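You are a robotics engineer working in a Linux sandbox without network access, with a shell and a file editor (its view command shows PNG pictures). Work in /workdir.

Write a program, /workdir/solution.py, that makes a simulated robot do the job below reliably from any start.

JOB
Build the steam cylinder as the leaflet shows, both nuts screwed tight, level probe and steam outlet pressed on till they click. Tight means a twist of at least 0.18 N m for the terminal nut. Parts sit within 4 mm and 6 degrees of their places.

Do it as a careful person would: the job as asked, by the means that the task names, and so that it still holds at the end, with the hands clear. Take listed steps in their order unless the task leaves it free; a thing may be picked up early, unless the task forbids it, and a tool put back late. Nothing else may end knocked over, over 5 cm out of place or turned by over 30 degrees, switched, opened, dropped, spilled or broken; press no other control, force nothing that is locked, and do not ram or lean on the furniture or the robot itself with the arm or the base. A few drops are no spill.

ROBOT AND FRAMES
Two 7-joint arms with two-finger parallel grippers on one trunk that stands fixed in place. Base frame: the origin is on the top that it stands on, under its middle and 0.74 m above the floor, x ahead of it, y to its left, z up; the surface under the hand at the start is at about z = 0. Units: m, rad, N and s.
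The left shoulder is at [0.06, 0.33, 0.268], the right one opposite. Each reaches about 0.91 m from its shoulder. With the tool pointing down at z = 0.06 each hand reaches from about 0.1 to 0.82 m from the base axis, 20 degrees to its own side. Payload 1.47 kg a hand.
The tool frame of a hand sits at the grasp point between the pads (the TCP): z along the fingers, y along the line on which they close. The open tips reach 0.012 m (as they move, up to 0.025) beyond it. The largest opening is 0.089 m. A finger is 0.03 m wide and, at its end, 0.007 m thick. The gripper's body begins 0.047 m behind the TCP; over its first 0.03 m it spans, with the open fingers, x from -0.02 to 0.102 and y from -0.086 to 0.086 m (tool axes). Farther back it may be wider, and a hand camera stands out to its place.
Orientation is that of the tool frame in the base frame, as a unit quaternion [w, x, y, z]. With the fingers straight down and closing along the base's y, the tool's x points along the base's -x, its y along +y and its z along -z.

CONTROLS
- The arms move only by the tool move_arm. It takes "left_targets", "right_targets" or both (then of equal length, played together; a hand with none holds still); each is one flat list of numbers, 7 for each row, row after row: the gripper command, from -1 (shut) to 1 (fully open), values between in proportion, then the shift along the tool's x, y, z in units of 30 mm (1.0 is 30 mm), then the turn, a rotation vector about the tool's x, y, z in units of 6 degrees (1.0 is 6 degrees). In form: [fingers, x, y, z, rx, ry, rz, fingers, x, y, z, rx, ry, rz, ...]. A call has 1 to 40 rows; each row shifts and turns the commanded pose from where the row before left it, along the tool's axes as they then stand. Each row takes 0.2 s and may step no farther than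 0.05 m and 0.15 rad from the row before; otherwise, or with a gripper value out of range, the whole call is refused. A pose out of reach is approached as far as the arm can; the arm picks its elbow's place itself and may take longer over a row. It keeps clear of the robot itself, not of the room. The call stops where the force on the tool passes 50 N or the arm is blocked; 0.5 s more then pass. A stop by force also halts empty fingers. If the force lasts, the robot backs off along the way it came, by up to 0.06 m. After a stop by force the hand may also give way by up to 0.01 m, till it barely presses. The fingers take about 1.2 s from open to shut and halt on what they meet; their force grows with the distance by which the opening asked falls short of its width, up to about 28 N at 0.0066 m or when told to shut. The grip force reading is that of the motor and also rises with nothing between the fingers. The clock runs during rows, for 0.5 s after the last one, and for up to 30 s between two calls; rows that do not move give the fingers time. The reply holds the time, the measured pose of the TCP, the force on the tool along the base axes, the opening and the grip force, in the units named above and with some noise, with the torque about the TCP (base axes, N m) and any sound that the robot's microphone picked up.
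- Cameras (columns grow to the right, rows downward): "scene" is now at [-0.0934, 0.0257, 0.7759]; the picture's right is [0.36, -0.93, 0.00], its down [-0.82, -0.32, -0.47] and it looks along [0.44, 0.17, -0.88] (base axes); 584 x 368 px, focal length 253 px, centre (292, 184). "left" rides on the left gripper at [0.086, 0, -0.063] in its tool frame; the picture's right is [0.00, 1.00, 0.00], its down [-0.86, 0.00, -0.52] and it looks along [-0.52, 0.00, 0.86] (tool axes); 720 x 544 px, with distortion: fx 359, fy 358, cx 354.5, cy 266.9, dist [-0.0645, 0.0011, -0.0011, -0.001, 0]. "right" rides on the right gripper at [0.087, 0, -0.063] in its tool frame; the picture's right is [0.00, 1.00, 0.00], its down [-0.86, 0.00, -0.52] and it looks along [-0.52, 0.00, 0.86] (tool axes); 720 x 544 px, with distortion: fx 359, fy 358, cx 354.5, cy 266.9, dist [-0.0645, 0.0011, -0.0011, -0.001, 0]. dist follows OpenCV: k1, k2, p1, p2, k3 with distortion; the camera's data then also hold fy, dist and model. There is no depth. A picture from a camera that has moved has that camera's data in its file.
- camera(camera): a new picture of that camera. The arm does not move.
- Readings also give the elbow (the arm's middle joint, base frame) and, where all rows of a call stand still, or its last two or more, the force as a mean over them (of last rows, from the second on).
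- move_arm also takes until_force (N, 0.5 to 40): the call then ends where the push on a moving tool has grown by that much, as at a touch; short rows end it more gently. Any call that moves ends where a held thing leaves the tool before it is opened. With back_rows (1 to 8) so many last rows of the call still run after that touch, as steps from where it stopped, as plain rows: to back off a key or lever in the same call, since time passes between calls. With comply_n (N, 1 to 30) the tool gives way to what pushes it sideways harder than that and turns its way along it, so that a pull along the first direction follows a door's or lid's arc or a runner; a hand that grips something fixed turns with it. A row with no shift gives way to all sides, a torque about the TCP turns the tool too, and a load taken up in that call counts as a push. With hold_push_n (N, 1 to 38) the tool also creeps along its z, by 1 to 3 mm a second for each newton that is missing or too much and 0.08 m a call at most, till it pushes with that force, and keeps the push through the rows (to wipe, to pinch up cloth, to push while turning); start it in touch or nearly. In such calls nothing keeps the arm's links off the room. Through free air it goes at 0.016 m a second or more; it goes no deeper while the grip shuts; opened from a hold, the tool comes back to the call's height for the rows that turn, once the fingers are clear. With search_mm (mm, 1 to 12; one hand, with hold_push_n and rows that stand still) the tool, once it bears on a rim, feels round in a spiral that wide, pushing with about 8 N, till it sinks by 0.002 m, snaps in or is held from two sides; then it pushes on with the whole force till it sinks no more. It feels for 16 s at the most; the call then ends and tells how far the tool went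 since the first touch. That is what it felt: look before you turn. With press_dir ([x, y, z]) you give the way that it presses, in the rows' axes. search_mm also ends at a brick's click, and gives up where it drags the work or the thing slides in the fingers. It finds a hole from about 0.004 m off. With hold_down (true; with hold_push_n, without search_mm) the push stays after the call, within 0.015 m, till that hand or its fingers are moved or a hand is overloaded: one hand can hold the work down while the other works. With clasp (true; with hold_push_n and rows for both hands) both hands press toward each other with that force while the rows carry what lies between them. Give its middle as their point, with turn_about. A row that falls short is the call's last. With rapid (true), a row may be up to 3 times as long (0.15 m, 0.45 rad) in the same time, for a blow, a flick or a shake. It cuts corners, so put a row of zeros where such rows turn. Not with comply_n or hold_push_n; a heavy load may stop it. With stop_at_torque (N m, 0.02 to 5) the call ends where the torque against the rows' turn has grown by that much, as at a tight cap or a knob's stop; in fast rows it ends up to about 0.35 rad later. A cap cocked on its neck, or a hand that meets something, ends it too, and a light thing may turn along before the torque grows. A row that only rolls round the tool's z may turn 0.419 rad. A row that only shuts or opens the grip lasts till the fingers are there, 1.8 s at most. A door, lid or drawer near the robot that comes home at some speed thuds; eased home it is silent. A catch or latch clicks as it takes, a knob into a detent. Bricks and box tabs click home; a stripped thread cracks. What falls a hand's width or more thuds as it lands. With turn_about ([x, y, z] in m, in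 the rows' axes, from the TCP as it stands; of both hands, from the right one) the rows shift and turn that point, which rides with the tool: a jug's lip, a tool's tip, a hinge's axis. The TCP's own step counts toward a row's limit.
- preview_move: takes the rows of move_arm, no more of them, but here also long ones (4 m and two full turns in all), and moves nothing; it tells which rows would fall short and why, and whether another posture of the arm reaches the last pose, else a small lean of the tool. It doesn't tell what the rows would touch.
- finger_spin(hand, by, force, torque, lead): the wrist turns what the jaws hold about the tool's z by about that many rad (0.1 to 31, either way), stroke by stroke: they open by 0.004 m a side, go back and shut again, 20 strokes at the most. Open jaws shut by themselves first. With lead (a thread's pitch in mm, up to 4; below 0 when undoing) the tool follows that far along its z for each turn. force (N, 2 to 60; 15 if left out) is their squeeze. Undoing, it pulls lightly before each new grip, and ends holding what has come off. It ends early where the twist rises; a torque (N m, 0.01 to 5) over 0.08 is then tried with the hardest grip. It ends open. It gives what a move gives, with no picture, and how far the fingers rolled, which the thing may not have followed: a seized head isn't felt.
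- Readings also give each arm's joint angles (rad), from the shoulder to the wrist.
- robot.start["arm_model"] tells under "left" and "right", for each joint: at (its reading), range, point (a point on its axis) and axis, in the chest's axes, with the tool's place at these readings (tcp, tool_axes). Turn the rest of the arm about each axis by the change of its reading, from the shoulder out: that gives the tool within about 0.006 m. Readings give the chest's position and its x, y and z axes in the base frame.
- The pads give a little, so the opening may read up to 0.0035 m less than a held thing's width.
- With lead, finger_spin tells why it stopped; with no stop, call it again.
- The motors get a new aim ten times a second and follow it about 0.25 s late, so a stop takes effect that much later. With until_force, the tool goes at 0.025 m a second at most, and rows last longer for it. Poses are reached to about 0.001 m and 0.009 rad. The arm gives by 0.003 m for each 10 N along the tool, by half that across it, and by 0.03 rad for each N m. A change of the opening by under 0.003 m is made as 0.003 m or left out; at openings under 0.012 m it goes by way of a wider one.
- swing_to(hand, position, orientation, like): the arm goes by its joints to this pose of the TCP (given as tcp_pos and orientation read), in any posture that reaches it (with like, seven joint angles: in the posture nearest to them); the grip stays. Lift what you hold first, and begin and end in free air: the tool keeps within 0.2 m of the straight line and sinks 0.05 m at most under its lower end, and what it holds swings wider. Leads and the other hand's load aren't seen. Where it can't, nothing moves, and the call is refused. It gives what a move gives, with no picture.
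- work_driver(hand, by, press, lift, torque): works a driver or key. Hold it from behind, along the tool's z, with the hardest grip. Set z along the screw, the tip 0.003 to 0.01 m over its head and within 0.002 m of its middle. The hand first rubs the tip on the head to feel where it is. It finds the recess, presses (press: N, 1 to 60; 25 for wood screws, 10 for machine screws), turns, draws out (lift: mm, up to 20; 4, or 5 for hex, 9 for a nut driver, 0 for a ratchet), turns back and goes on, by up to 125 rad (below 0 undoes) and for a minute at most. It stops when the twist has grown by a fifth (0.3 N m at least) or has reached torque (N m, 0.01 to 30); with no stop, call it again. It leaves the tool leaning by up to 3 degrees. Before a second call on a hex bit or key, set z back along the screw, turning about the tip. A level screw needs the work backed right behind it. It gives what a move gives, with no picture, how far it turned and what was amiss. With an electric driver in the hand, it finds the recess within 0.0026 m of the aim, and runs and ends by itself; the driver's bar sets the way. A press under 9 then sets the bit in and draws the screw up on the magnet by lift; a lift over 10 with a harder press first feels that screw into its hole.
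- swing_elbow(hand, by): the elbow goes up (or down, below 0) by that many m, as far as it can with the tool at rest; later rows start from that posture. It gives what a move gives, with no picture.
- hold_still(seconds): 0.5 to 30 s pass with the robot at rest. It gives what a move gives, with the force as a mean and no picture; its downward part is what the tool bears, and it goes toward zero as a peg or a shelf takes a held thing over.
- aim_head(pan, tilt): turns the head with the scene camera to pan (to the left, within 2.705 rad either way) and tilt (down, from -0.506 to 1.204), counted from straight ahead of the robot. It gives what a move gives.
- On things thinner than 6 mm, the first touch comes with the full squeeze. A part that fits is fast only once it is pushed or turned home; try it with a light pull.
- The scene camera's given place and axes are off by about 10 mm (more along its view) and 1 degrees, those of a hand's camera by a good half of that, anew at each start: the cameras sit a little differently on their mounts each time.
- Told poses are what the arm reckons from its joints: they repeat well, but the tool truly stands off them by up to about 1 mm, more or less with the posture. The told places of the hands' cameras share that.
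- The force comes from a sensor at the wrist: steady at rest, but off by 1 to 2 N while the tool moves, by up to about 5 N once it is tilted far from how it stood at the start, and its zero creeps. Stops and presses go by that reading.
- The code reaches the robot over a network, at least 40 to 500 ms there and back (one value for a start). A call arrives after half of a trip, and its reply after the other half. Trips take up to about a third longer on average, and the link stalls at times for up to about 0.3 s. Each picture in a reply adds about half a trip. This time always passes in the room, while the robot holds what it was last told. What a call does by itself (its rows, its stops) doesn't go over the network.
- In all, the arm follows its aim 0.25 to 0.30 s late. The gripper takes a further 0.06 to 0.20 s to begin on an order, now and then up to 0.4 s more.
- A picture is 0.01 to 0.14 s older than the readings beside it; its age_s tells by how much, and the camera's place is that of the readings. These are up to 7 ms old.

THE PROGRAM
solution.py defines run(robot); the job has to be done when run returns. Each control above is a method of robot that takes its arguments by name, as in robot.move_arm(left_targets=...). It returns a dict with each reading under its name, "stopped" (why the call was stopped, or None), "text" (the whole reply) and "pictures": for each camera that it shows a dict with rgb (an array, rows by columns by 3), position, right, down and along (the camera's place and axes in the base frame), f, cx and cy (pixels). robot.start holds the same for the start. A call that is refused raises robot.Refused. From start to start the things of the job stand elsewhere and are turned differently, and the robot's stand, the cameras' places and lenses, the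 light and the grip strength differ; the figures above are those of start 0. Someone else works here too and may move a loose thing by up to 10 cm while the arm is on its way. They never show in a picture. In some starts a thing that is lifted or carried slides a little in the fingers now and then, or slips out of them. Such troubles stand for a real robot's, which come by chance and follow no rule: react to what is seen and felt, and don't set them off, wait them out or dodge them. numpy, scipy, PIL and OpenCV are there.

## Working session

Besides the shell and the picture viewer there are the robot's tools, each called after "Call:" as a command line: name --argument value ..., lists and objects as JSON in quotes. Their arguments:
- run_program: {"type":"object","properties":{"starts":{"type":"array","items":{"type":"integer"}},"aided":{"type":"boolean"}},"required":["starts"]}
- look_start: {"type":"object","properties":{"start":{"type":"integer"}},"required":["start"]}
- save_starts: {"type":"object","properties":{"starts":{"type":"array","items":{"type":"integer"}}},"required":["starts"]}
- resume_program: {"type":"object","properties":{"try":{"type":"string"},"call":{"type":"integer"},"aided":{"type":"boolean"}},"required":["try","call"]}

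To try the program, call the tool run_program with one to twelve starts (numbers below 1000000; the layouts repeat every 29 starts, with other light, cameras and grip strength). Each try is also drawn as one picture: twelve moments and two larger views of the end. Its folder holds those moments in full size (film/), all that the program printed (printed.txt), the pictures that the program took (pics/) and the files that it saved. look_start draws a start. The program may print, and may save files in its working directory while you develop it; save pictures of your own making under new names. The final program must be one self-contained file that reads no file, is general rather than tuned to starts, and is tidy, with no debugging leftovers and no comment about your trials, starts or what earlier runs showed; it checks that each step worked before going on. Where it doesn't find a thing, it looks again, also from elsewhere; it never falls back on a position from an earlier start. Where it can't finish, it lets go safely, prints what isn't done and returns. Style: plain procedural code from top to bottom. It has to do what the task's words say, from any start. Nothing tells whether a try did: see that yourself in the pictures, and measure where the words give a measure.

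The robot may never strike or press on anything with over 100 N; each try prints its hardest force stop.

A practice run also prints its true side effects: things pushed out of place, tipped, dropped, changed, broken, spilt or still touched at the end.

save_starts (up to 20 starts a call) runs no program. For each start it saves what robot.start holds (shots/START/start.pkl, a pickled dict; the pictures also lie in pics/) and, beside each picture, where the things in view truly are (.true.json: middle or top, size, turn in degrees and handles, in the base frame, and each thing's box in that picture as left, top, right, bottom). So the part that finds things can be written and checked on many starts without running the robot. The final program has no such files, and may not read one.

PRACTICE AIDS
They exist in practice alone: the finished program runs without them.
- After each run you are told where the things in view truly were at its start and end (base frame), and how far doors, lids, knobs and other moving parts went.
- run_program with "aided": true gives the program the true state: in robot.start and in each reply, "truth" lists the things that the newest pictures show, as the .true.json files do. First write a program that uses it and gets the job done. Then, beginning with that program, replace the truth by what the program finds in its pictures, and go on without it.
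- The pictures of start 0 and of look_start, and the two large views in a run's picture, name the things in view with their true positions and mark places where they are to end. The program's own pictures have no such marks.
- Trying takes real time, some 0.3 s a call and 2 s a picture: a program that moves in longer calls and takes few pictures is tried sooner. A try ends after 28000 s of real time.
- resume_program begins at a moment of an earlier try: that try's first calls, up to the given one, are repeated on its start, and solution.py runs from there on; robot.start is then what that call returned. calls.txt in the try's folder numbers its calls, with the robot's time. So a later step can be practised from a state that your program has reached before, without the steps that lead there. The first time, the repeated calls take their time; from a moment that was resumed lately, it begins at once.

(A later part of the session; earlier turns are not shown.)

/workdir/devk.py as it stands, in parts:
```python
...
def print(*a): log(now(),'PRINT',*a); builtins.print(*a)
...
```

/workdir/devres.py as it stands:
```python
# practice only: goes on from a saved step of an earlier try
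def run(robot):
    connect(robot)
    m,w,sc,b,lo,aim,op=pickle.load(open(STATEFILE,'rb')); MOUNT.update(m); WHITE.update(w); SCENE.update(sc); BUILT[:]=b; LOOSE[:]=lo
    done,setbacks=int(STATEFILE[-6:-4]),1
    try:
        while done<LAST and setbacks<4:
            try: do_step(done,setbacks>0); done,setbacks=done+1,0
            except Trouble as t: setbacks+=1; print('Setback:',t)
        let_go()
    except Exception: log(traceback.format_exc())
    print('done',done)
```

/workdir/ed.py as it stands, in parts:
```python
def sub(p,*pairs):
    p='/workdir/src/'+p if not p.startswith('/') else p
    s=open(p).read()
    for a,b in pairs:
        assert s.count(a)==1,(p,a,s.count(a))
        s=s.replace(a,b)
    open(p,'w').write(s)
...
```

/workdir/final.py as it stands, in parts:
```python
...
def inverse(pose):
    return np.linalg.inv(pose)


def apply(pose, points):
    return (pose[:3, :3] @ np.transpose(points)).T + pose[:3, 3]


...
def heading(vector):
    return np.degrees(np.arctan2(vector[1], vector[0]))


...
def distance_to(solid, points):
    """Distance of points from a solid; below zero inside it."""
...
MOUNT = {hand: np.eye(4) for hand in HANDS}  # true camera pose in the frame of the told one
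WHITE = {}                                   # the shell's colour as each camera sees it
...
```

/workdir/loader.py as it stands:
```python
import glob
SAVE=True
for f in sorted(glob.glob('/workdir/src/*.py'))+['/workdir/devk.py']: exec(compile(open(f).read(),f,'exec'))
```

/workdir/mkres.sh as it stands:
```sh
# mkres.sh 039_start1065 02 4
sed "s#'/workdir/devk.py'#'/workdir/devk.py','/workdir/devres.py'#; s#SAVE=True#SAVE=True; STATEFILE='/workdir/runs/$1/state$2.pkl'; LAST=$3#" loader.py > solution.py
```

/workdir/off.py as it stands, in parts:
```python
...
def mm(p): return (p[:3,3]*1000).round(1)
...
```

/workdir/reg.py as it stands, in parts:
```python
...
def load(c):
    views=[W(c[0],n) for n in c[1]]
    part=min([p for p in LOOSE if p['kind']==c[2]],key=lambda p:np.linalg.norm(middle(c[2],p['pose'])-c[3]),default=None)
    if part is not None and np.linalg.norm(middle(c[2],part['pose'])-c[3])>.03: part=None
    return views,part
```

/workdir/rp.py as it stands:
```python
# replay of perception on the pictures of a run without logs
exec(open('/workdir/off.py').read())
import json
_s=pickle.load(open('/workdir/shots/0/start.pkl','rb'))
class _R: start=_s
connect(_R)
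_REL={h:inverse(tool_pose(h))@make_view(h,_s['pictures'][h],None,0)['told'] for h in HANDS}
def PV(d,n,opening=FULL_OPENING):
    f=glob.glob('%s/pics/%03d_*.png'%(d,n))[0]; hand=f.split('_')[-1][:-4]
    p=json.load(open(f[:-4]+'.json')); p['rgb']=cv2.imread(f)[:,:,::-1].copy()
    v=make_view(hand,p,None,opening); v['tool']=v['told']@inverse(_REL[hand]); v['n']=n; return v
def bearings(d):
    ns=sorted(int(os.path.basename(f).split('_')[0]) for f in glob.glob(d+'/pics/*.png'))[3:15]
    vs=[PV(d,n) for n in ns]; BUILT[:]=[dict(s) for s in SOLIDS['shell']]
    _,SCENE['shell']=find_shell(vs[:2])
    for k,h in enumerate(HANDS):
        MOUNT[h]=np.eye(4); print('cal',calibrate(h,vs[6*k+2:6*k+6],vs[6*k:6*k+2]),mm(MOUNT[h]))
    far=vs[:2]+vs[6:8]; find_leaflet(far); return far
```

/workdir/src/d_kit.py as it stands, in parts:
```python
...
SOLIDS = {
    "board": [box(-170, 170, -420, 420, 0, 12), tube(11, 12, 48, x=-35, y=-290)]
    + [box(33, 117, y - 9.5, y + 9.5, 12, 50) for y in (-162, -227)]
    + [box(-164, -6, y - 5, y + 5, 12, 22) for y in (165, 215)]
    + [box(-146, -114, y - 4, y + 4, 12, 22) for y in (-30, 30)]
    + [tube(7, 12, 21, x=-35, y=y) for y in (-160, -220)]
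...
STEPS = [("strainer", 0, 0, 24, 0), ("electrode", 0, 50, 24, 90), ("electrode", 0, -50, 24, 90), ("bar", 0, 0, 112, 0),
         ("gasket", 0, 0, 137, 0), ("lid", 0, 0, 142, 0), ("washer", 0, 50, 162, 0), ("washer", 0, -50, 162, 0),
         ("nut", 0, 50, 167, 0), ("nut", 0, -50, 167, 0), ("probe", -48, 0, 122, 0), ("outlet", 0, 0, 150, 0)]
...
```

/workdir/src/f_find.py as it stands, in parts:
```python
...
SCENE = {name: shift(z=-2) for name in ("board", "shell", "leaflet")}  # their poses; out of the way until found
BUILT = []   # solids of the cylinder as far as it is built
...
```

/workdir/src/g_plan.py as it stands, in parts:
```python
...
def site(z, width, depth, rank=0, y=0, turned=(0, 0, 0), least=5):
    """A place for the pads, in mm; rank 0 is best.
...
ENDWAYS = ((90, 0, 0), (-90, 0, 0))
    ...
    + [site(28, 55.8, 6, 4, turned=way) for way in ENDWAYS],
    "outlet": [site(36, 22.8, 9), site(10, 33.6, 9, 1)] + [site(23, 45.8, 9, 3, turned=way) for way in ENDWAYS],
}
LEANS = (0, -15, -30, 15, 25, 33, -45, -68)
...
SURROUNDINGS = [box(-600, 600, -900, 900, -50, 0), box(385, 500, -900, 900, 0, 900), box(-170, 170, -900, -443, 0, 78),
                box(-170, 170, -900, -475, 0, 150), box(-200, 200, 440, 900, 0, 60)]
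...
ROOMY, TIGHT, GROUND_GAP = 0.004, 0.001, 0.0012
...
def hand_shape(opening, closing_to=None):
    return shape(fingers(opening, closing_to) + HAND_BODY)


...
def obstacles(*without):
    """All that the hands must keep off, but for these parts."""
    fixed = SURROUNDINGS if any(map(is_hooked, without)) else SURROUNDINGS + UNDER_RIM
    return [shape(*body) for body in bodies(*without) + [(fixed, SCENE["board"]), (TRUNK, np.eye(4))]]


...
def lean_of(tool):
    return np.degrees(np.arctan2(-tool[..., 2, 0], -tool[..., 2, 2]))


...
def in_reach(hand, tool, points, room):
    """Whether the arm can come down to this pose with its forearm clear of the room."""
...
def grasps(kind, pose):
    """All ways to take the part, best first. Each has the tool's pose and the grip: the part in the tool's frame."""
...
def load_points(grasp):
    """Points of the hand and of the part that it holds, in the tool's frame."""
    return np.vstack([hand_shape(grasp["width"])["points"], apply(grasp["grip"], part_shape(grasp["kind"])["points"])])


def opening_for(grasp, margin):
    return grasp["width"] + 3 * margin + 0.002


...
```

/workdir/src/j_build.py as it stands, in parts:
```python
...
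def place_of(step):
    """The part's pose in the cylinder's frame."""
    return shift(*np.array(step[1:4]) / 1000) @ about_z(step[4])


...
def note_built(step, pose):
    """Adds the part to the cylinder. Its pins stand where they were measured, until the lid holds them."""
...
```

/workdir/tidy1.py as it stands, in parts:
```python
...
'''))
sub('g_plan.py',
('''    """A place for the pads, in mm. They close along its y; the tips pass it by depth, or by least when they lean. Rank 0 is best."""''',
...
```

```bash
cd /workdir; cat > t99.py <<'E'
exec(open('/workdir/rp.py').read())
m,w,sc=pickle.load(open('st261.pkl','rb')); MOUNT.update(m); WHITE.update(w); SCENE.update(sc)
BUILT[:]=[dict(s) for s in SOLIDS['shell']]
for s in STEPS[:11]: note_built(s,SCENE['shell']@place_of(s))
pose=pickle.load(open('p261.pkl','rb')); part=dict(kind='outlet',pose=pose); room=obstacles(part)
for g in grasps('outlet',pose):
    if abs(g['width']-.0458)<1e-4 and g['hand']=='right':
        margin=TIGHT; hs=hand_shape(opening_for(g,margin),g['width']); P=apply(inverse(SCENE['board'])@g['tool'],hs['points'])
        print('  ',round(lean_of(g['tool'])),round(heading(g['tool'][:3,1])-90),mm(g['pad']),['%.1f %s'%(distance_to(s,P).min()*1000,(P[np.argmin(distance_to(s,P))]*1000).round()) for s in SURROUNDINGS[2:4]+SOLIDS['board'][:1]],in_reach(g['hand'],g['tool'],load_points(g),room))
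E
python3 t99.py
```

```text
   0 -81 [ 0.   0.  14.2] ['-14.4 [ -10. -460.   64.]', '-13.8 [  12. -489.  135.]', '-3.6 [  27. -416.    7.]'] False
   0 -261 [ 0.   0.  14.2] ['-14.4 [ -10. -460.   64.]', '-60.9 [  34. -536.   85.]', '-3.6 [  27. -416.    7.]'] False
   0 -81 [ 0.   0.  18.7] ['-13.1 [ -32. -456.   64.]', '-13.8 [  12. -489.  134.]', '-0.9 [  26. -417.   11.]'] False
   0 -261 [ 0.   0.  18.7] ['-13.1 [ -32. -456.   64.]', '-60.6 [  36. -536.   88.]', '-0.9 [  26. -417.   11.]'] False
   0 -81 [-8.   0.  14.2] ['-12.0 [ -12. -455.   66.]', '-6.1 [   9. -481.  140.]', '-5.4 [  22. -412.    5.]'] False
   0 -81 [ 8.   0.  14.2] ['-20.5 [ -27. -464.   55.]', '-21.2 [  16. -496.  124.]', '3.8 [  32. -424.   11.]'] False
   0 -261 [-8.   0.  14.2] ['-20.5 [ -27. -464.   55.]', '-66.2 [  39. -543.   84.]', '3.8 [  32. -424.   11.]'] False
   0 -261 [ 8.   0.  14.2] ['-12.0 [ -12. -455.   66.]', '-53.4 [  30. -528.   95.]', '-5.4 [  22. -412.    5.]'] False
   15 -81 [ 0.  0. 15.] ['-5.1 [  26. -448.   12.]', '13.0 [  15. -462.  119.]', '-2.3 [  32. -418.    8.]'] True
   -15 -81 [ 0.  0. 15.] ['-26.2 [ -25. -469.   50.]', '-39.2 [  24. -514.  108.]', '-1.8 [  22. -418.   10.]'] True
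   15 -261 [ 0.  0. 15.] ['-26.2 [ -25. -469.   50.]', '-73.3 [  40. -555.   77.]', '-1.8 [  22. -418.   10.]'] True
   -15 -261 [ 0.  0. 15.] ['-5.1 [  26. -448.   12.]', '-40.6 [  27. -516.  108.]', '-2.3 [  32. -418.    8.]'] True
   0 -81 [-8.   0.  18.7] ['-9.6 [ -13. -453.   68.]', '-6.1 [   7. -481.  144.]', '-2.3 [  22. -417.   10.]'] False
   0 -81 [ 8.   0.  18.7] ['-20.5 [ -27. -464.   54.]', '-21.2 [  15. -496.  129.]', '4.6 [  27. -425.   11.]'] False
   0 -261 [-8.   0.  18.7] ['-20.5 [ -27. -464.   54.]', '-62.7 [  34. -541.   87.]', '4.6 [  27. -425.   11.]'] False
   0 -261 [ 8.   0.  18.7] ['-9.6 [ -13. -453.   68.]', '-53.4 [  30. -528.   94.]', '-2.3 [  21. -412.   10.]'] False
   -15 -81 [-8.   0.  14.2] ['-20.0 [ -28. -463.   56.]', '-33.0 [  21. -508.  114.]', '-2.5 [  21. -415.   10.]'] True
   15 -81 [ 8.   0.  14.2] ['-13.0 [  27. -456.   14.]', '5.1 [  16. -470.  120.]', '4.8 [  32. -425.   14.]'] True
   -15 -261 [-8.   0.  14.2] ['-13.0 [  27. -456.   14.]', '-42.1 [  25. -521.  108.]', '4.8 [  32. -425.   14.]'] True
   15 -261 [ 8.   0.  14.2] ['-20.2 [  43. -538.   58.]', '-72.1 [  38. -547.   78.]', '-2.5 [  21. -415.   10.]'] True
   25 -81 [ 0.   0.  17.2] ['-4.6 [  29. -448.   16.]', '27.4 [  29. -448.   16.]', '-1.9 [  22. -418.    9.]'] True
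   25 -261 [ 0.   0.  17.2] ['-38.7 [  51. -551.   39.]', '-74.9 [  76. -563.   75.]', '1.9 [  21. -419.   14.]'] True
   15 -81 [-8.   0.  17.2] ['3.1 [  24. -440.   12.]', '21.2 [  14. -454.  119.]', '-5.8 [  32. -412.    6.]'] True
   -15 -81 [ 8.   0.  17.2] ['-32.8 [ -23. -476.   45.]', '-45.8 [  26. -521.  103.]', '3.3 [  27. -423.   12.]'] True
   15 -261 [-8.   0.  17.2] ['-32.8 [ -23. -476.   45.]', '-73.3 [  41. -563.   77.]', '3.3 [  27. -423.   12.]'] True
   -15 -261 [ 8.   0.  17.2] ['3.1 [  24. -440.   12.]', '-32.4 [  25. -507.  108.]', '-5.8 [  32. -412.    6.]'] True
   25 -81 [ 8.   0.  14.2] ['-13.1 [  31. -456.   17.]', '18.9 [  31. -456.   17.]', '5.0 [  29. -425.   14.]'] True
   25 -261 [ 8.   0.  14.2] ['-39.0 [  53. -544.   39.]', '-75.0 [  42. -564.   75.]', '-0.9 [  22. -419.   10.]'] True
   -30 -81 [-4.   0.  15.9] ['-33.9 [ -22. -478.   44.]', '-57.8 [  32. -534.   92.]', '1.5 [  21. -419.   14.]'] True
   -30 -261 [-4.   0.  15.9] ['-8.6 [  29. -452.   18.]', '-18.1 [  17. -493.  128.]', '0.9 [  26. -421.   12.]'] True
   33 -81 [ 4.   0.  16.3] ['-8.3 [  29. -451.   20.]', '23.7 [  29. -451.   20.]', '0.7 [  26. -421.   12.]'] True
   33 -261 [ 4.   0.  16.3] ['-38.7 [  82. -535.   39.]', '-74.8 [  75. -561.   75.]', '2.5 [  20. -419.   14.]'] True
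   -30 -81 [-8.   0.  14.2] ['-30.5 [ -23. -474.   45.]', '-55.0 [  31. -530.   93.]', '-0.4 [  21. -419.   12.]'] True
   -30 -261 [-8.   0.  14.2] ['-13.0 [  30. -456.   19.]', '-21.3 [  18. -497.  129.]', '5.0 [  29. -425.   14.]'] True
   33 -81 [ 8.   0.  14.2] ['-12.8 [  30. -456.   20.]', '19.2 [  30. -456.   20.]', '4.9 [  14. -423.   16.]'] True
   33 -261 [ 8.   0.  14.2] ['-38.9 [  82. -530.   39.]', '-74.8 [  74. -556.   75.]', '0.2 [  21. -419.   12.]'] True
   -45 -81 [-4.   0.  17.5] ['-38.9 [  16. -493.   39.]', '-74.7 [   1. -554.   75.]', '4.7 [  21. -424.   15.]'] False
   -45 -261 [-4.   0.  17.5] ['-6.3 [  27. -449.   24.]', '13.5 [   8. -461.  140.]', '0.4 [  29. -420.   12.]'] False
   -45 -81 [-8.   0.  14.2] ['-38.5 [  15. -487.   39.]', '-74.2 [   0. -549.   76.]', '2.1 [  22. -422.   12.]'] False
   -45 -261 [-8.   0.  14.2] ['-11.5 [  28. -454.   25.]', '8.4 [   9. -467.  141.]', '2.7 [  15. -422.   14.]'] False
   -68 -81 [-8.   0.  14.2] ['-39.0 [  60. -597.   39.]', '-74.9 [  11. -615.   75.]', '3.1 [  31. -422.   14.]'] False
   -68 -261 [-8.   0.  14.2] ['-6.2 [  25. -449.   33.]', '25.8 [  25. -449.   33.]', '-0.5 [  15. -417.   11.]'] False
```

```bash
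cd /workdir; python3 - <<'E'
from ed import *
sub('g_plan.py',
('''site(10, 33.6, 9, 1)] + [site(23, 45.8, 9, 3, turned=way) for way in ENDWAYS],''','''site(10, 33.6, 9, 1)]
    + [site(23, 45.8, 9, 3, turned=way, least=-7) for way in ENDWAYS],'''))
E
python3 t97.py
```

```text
0.35 952
   right 0.0458 15 -81 0.004 10.5 [-8.   0.  29.6]
   left 0.0458 15 -81 0.004 11.6 [-8.   0.  29.6]
plan ('right', np.float64(15.000000000000014), 0.0458, array([ 432.5, -189.4,   32.1]), np.float64(101.0)) 4.897258281707764
0.35 972
   right 0.0458 15 -81 0.004 10.1 [-8.   0.  26.5]
   right 0.0458 33 -81 0.001 10.8 [ 0.   0.  29.6]
   left 0.0458 15 -81 0.004 11.1 [-8.   0.  26.5]
plan ('right', np.float64(15.000000000000014), 0.0458, array([ 432.5, -189.4,   32.1]), np.float64(101.0)) 4.919344902038574
```

```bash
cd /workdir; bash mkres.sh 043_start261 11 12; cat solution.py; python3 - <<'E'
exec(open('/workdir/rp.py').read())
m,w,sc=pickle.load(open('st265.pkl','rb'))[:3]; MOUNT.update(m); WHITE.update(w); SCENE.update(sc)
BUILT[:]=[dict(s) for s in SOLIDS['shell']]
for s in STEPS[:8]: note_built(s,SCENE['shell']@place_of(s))
pickle.dump((MOUNT,WHITE,SCENE,BUILT,[],{}, {}),open('runs/043_start265/state08.pkl','wb'))
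E
cat runs/043_start265/printed.txt; grep -n finger_spin runs/043_start265/calls.txt | head -8; sed -n 478,492p runs/043_start265/calls.txt
```

```text
import glob
SAVE=True; STATEFILE='/workdir/runs/043_start261/state11.pkl'; LAST=12
for f in sorted(glob.glob('/workdir/src/*.py'))+['/workdir/devk.py','/workdir/devres.py']: exec(compile(open(f).read(),f,'exec'))
Setback: the nut did not get tight
Setback: the nut did not get tight
Setback: the nut did not get tight
Setback: the nut did not get tight
Setback: the nut did not get tight
Setback: the nut did not get tight
Setback: the nut did not get tight
Setback: the nut did not get tight
Not done: nut, nut, probe, outlet
474:474 726.8 s finger_spin
476:476 784.4 s finger_spin
478:478 841.7 s finger_spin
480:480 899.3 s finger_spin
482:482 956.2 s finger_spin
523:523 1074.4 s finger_spin
525:525 1131.3 s finger_spin
527:527 1188.9 s finger_spin
478 841.7 s finger_spin
479 846.1 s move_arm
480 899.3 s finger_spin
481 903.7 s move_arm
482 956.2 s finger_spin
483 960.6 s move_arm
484 961.4 s move_arm
485 965.0 s move_arm
486 965.2 s preview_move
487 966.0 s move_arm
488 966.2 s preview_move
489 968.8 s move_arm
490 970.4 s move_arm
491 970.5 s camera
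492 970.8 s preview_move
```

Call:
resume_program --try "043_start261" --call 723 --aided true

```text
start 261: the program ran to its end; ended at 1707 s after 187 calls; force stops 0; side effects: none; picture: runs/044_start261/film.png
truly, at the start (base frame, m): tall strainer middle [0.457, -0.158, 0.066], turned 125.0 degrees; electrode middle [0.43, 0.018, 0.092], turned -90.0 degrees; electrode middle [0.43, -0.047, 0.092], turned -90.0 degrees; spacer bar middle [0.225, 0.18, 0.027], turned -90.0 degrees; rim gasket middle [0.27, 0.37, 0.025], turned -90.0 degrees; cylinder lid middle [0.44, 0.37, 0.024], turned -90.0 degrees; sealing washer middle [0.32, 0.02, 0.024], turned -90.0 degrees; sealing washer middle [0.32, -0.04, 0.024], turned -90.0 degrees; terminal nut middle [0.197, 0.081, 0.019], turned -178.0 degrees; terminal nut middle [0.278, -0.028, 0.019], turned -131.0 degrees; level probe middle [0.197, -0.082, 0.02], turned 41.0 degrees; steam outlet middle [0.209, -0.143, 0.027], turned 124.0 degrees; cylinder shell middle [0.355, 0.18, 0.081], turned -90.0 degrees; cylinder kit board middle [0.355, 0.18, 0.024], turned -90.0 degrees; cylinder leaflet middle [0.642, 0.385, 0.133], turned -90.0 degrees; blue work t-shirt middle [0.358, -0.358, 0.048], its own corners (two of the hem, then the upper outer ends) [[0.349, -0.265, 0.009], [0.377, -0.369, 0.006], [0.228, -0.278, 0.016], [0.417, -0.289, 0.005]], the middle of its top edge [0.325, -0.467, 0.009], 12% lying open
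truly, at the end (base frame, m): electrode middle [0.355, 0.23, 0.104], turned -91.0 degrees; electrode middle [0.356, 0.129, 0.104], turned -91.0 degrees; cylinder lid middle [0.356, 0.18, 0.154], turned -90.0 degrees; sealing washer middle [0.355, 0.23, 0.164], turned -38.0 degrees; sealing washer middle [0.356, 0.13, 0.164], turned -53.0 degrees; terminal nut middle [0.355, 0.23, 0.174], turned 168.0 degrees; terminal nut middle [0.356, 0.129, 0.174], turned -98.0 degrees; level probe middle [0.308, 0.18, 0.15], turned 113.0 degrees; steam outlet middle [0.356, 0.18, 0.173], turned -7.0 degrees; cylinder shell middle [0.355, 0.18, 0.081], turned -90.0 degrees; cylinder kit board middle [0.355, 0.18, 0.024], turned -90.0 degrees; blue work t-shirt middle [0.358, -0.358, 0.048], its own corners (two of the hem, then the upper outer ends) [[0.349, -0.265, 0.009], [0.377, -0.369, 0.006], [0.228, -0.278, 0.016], [0.417, -0.29, 0.005]], the middle of its top edge [0.325, -0.468, 0.009], 12% lying open; white laundry tote middle [0.335, -0.366, 0.038], turned 180.0 degrees; cylinder leaflet middle [0.642, 0.385, 0.133], turned -90.0 degrees
Setback: the right hand was stopped: stopped in row 12 (right hand): the held thing left the tool; the commanded pose is now the measured one
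done 12
```

```bash
cd /workdir; cut -c1-230 runs/044_start261/log.txt; bash mkres.sh 043_start265 08 10
```

```text
1415.8    1 #0 STEP 11 outlet
1428.4    2 #6   review v1,2 [354.6, 179.2, 0.3] 0.1  [[0.355, 0.18, 0.081]]
1428.4    2 #6   seated v1,2 0.06 None
1482.4    6 #35   lead 0 v7,8,9,10,11,12,13,14 0.13 outlet [420.2, -252.3, 21.1] t124.2 h-70 ERR [11.2, -7.3, -4.9] true t108 y-75
1497.8   11 #43   identify v15,16 0.47 outlet [407.9, -244.3, 26.0] t108.9 h-170 ERR [-1.1, 0.7, -0.0] true t108 y-75
1497.8   11 #43 stock 1 of 1 o[414, -243] t109
1515.6   12 #51   identify v17,18 0.46 outlet [408.0, -244.3, 25.6] t109.3 h-170 ERR [-1.0, 0.7, -0.4] true t108 y-75
1515.6   17 #51   grasp right y-80 l15 [397.0, -230.8, 49.8] w 0.0458 open 0.0598 pad [-8.0, 0.0, 29.0]
1529.6   17 #55   follow v19 0.40 d [0.0, -0.5, 0.0] outlet [408.0, -244.9, 25.4] t109.3 h-170 ERR [-1.0, 0.1, -0.6] true t108 y-75
1535.5   17 #57   lay down at [432.5, -189.4, 32.1] t101
1544.2   17 #59   DROP outlet 8.7 s after pick at [397.0, -231.3, 49.8] now [434.9, -196.6, 112.9] move_arm False
1544.2   17 #59 PRINT Setback: the right hand was stopped: stopped in row 12 (right hand): the held thing left the tool; the commanded pose is now the measured one
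1544.2   17 #59 STEP 11 outlet
1558.6   18 #67   review v20,21 [354.8, 179.2, 0.4] 0.0  [[0.355, 0.18, 0.081]]
1558.6   18 #67   seated v20,21 0.05 None
1594.4   21 #84   identify v26,27 0.44 outlet [477.5, -222.8, 27.3] t101.0 h90 ERR [-0.5, 1.2, 0.3] true t101 y30
1594.4   21 #84 stock 1 of 1 o[478, -229] t101
1616.0   23 #95   identify v28,29 0.49 outlet [477.8, -223.1, 27.7] t101.0 h90 ERR [-0.2, 0.9, 0.7] true t101 y30
1616.0   23 #95   grasp right y87 l-68 [483.0, -196.8, 42.1] w 0.0228 open 0.0368 pad [-11.0, 0.0, 19.3]
1625.9   23 #100   follow v30 0.46 d [-0.4, 1.6, -0.0] outlet [477.5, -221.5, 27.7] t101.0 h90 ERR [-0.5, 2.5, 0.7] true t101 y30
1636.1   23 #104   NOSWING right [374.4, 176.4, 305.7] y-188 l33
1647.1   24 #109   grip v31 0.42 d [0.8, 0.3, 1.2] [0.3, -0.0, -0.2] w 0.022 outlet [354.4, 179.4, 210.0] t0.5 h172 ERR [-0.6, 0.4, 1.0] true t2 y-8 PRIOR  [1.0, 0.4, 2.9] 
1647.1   24 #109   review v31 [355.0, 180.4, 0.6] 0.2  [[0.355, 0.18, 0.081]]
    1654.6   24 #112 move_ r {'hold_push_n': 8, 'search_mm': 4} p [375.3, 178.1, 199.5] y-188 l34 q [46, 44, 2, 60, 26, 95, 53] F [0.0, -0.6, 1.8] w 0.022 the right tool went since the first touch: [0.0003, -0.0005, -0.0117] | sto
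1655.6   24 #113   sink True dz 0.1 F [-0.6, -1.5, 5.2]
1672.0   24 #121   review v32,33 [354.8, 179.4, 0.5] 0.0  [[0.355, 0.18, 0.081]]
1672.0   24 #121   seated v32,33 0.53 dz 2.3 outlet [355.5, 179.9, 175.3] t0.2 h0 ERR [-0.5, -0.1, 1.3] true t0 y-7
    1693.7   24 #136 move_ l  p [355.7, 179.4, 221.7] y-225 l-1 q [25, -27, 2, 144, 1, 63, -19] F [-4.9, 0.5, 30.1] w 0.0 heard: snap [-4.9, -0.9, 25.3]
1706.5   25 #144   review v34,35 [354.8, 178.9, 0.4] 0.1  [[0.355, 0.18, 0.081]]
1706.5   25 #144   seated v34,35 0.52 dz 0.8 outlet [355.3, 179.3, 173.8] t0.2 h0 ERR [-0.7, -0.7, 0.8] true t0 y-7
1706.5   25 #144 PRINT done 12
```

Call:
resume_program --try "043_start265" --call 487 --aided true

```text
start 265: the program ran to its end; ended at 1582 s after 238 calls; force stops 1, the hardest at 50 N; side effects: none; picture: runs/045_start265/film.png
truly, at the start (base frame, m): tall strainer middle [0.5, -0.022, 0.066], turned -155.0 degrees; electrode middle [0.43, 0.068, 0.092], turned -90.0 degrees; electrode middle [0.43, 0.003, 0.092], turned -90.0 degrees; spacer bar middle [0.225, 0.23, 0.027], turned -90.0 degrees; rim gasket middle [0.27, 0.42, 0.025], turned -90.0 degrees; cylinder lid middle [0.44, 0.42, 0.024], turned -90.0 degrees; sealing washer middle [0.32, 0.07, 0.024], turned -90.0 degrees; sealing washer middle [0.32, 0.01, 0.024], turned -90.0 degrees; terminal nut middle [0.212, 0.108, 0.019], turned -131.0 degrees; terminal nut middle [0.157, 0.004, 0.007], turned -44.0 degrees; level probe middle [0.295, -0.097, 0.02], turned 86.0 degrees; steam outlet middle [0.198, -0.057, 0.027], turned 62.0 degrees; cylinder leaflet middle [0.644, 0.403, 0.133], turned -89.0 degrees; cylinder shell middle [0.355, 0.23, 0.081], turned -90.0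 degrees; cylinder kit board middle [0.355, 0.23, 0.024], turned -90.0 degrees; blue work t-shirt middle [0.358, -0.308, 0.048], its own corners (two of the hem, then the upper outer ends) [[0.349, -0.215, 0.009], [0.377, -0.319, 0.006], [0.228, -0.228, 0.016], [0.417, -0.239, 0.005]], the middle of its top edge [0.325, -0.417, 0.009], 12% lying open
truly, at the end (base frame, m): tall strainer middle [0.354, 0.231, 0.078], turned -131.0 degrees; electrode middle [0.355, 0.181, 0.104], turned -90.0 degrees; electrode middle [0.354, 0.281, 0.104], turned -90.0 degrees; spacer bar middle [0.354, 0.23, 0.117], turned 91.0 degrees; cylinder lid middle [0.355, 0.23, 0.154], turned -89.0 degrees; sealing washer middle [0.354, 0.28, 0.164], turned 0.0 degrees; sealing washer middle [0.355, 0.18, 0.164], turned -53.0 degrees; terminal nut middle [0.355, 0.181, 0.174], turned -143.0 degrees; terminal nut middle [0.354, 0.281, 0.174], turned 116.0 degrees; level probe middle [0.295, -0.097, 0.02], turned 86.0 degrees; steam outlet middle [0.198, -0.057, 0.027], turned 61.0 degrees; cylinder shell middle [0.354, 0.231, 0.081], turned -90.0 degrees; cylinder kit board middle [0.355, 0.23, 0.024], turned -90.0 degrees; blue work t-shirt middle [0.358, -0.308, 0.048], its own corners (two of the hem, then the upper outer ends) [[0.349, -0.215, 0.009], [0.377, -0.319, 0.006], [0.228, -0.228, 0.016], [0.417, -0.239, 0.005]], the middle of its top edge [0.325, -0.417, 0.009], 12% lying open; white laundry tote middle [0.335, -0.316, 0.038], turned -180.0 degrees; cylinder leaflet middle [0.644, 0.403, 0.133], turned -89.0 degrees
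done 10
```

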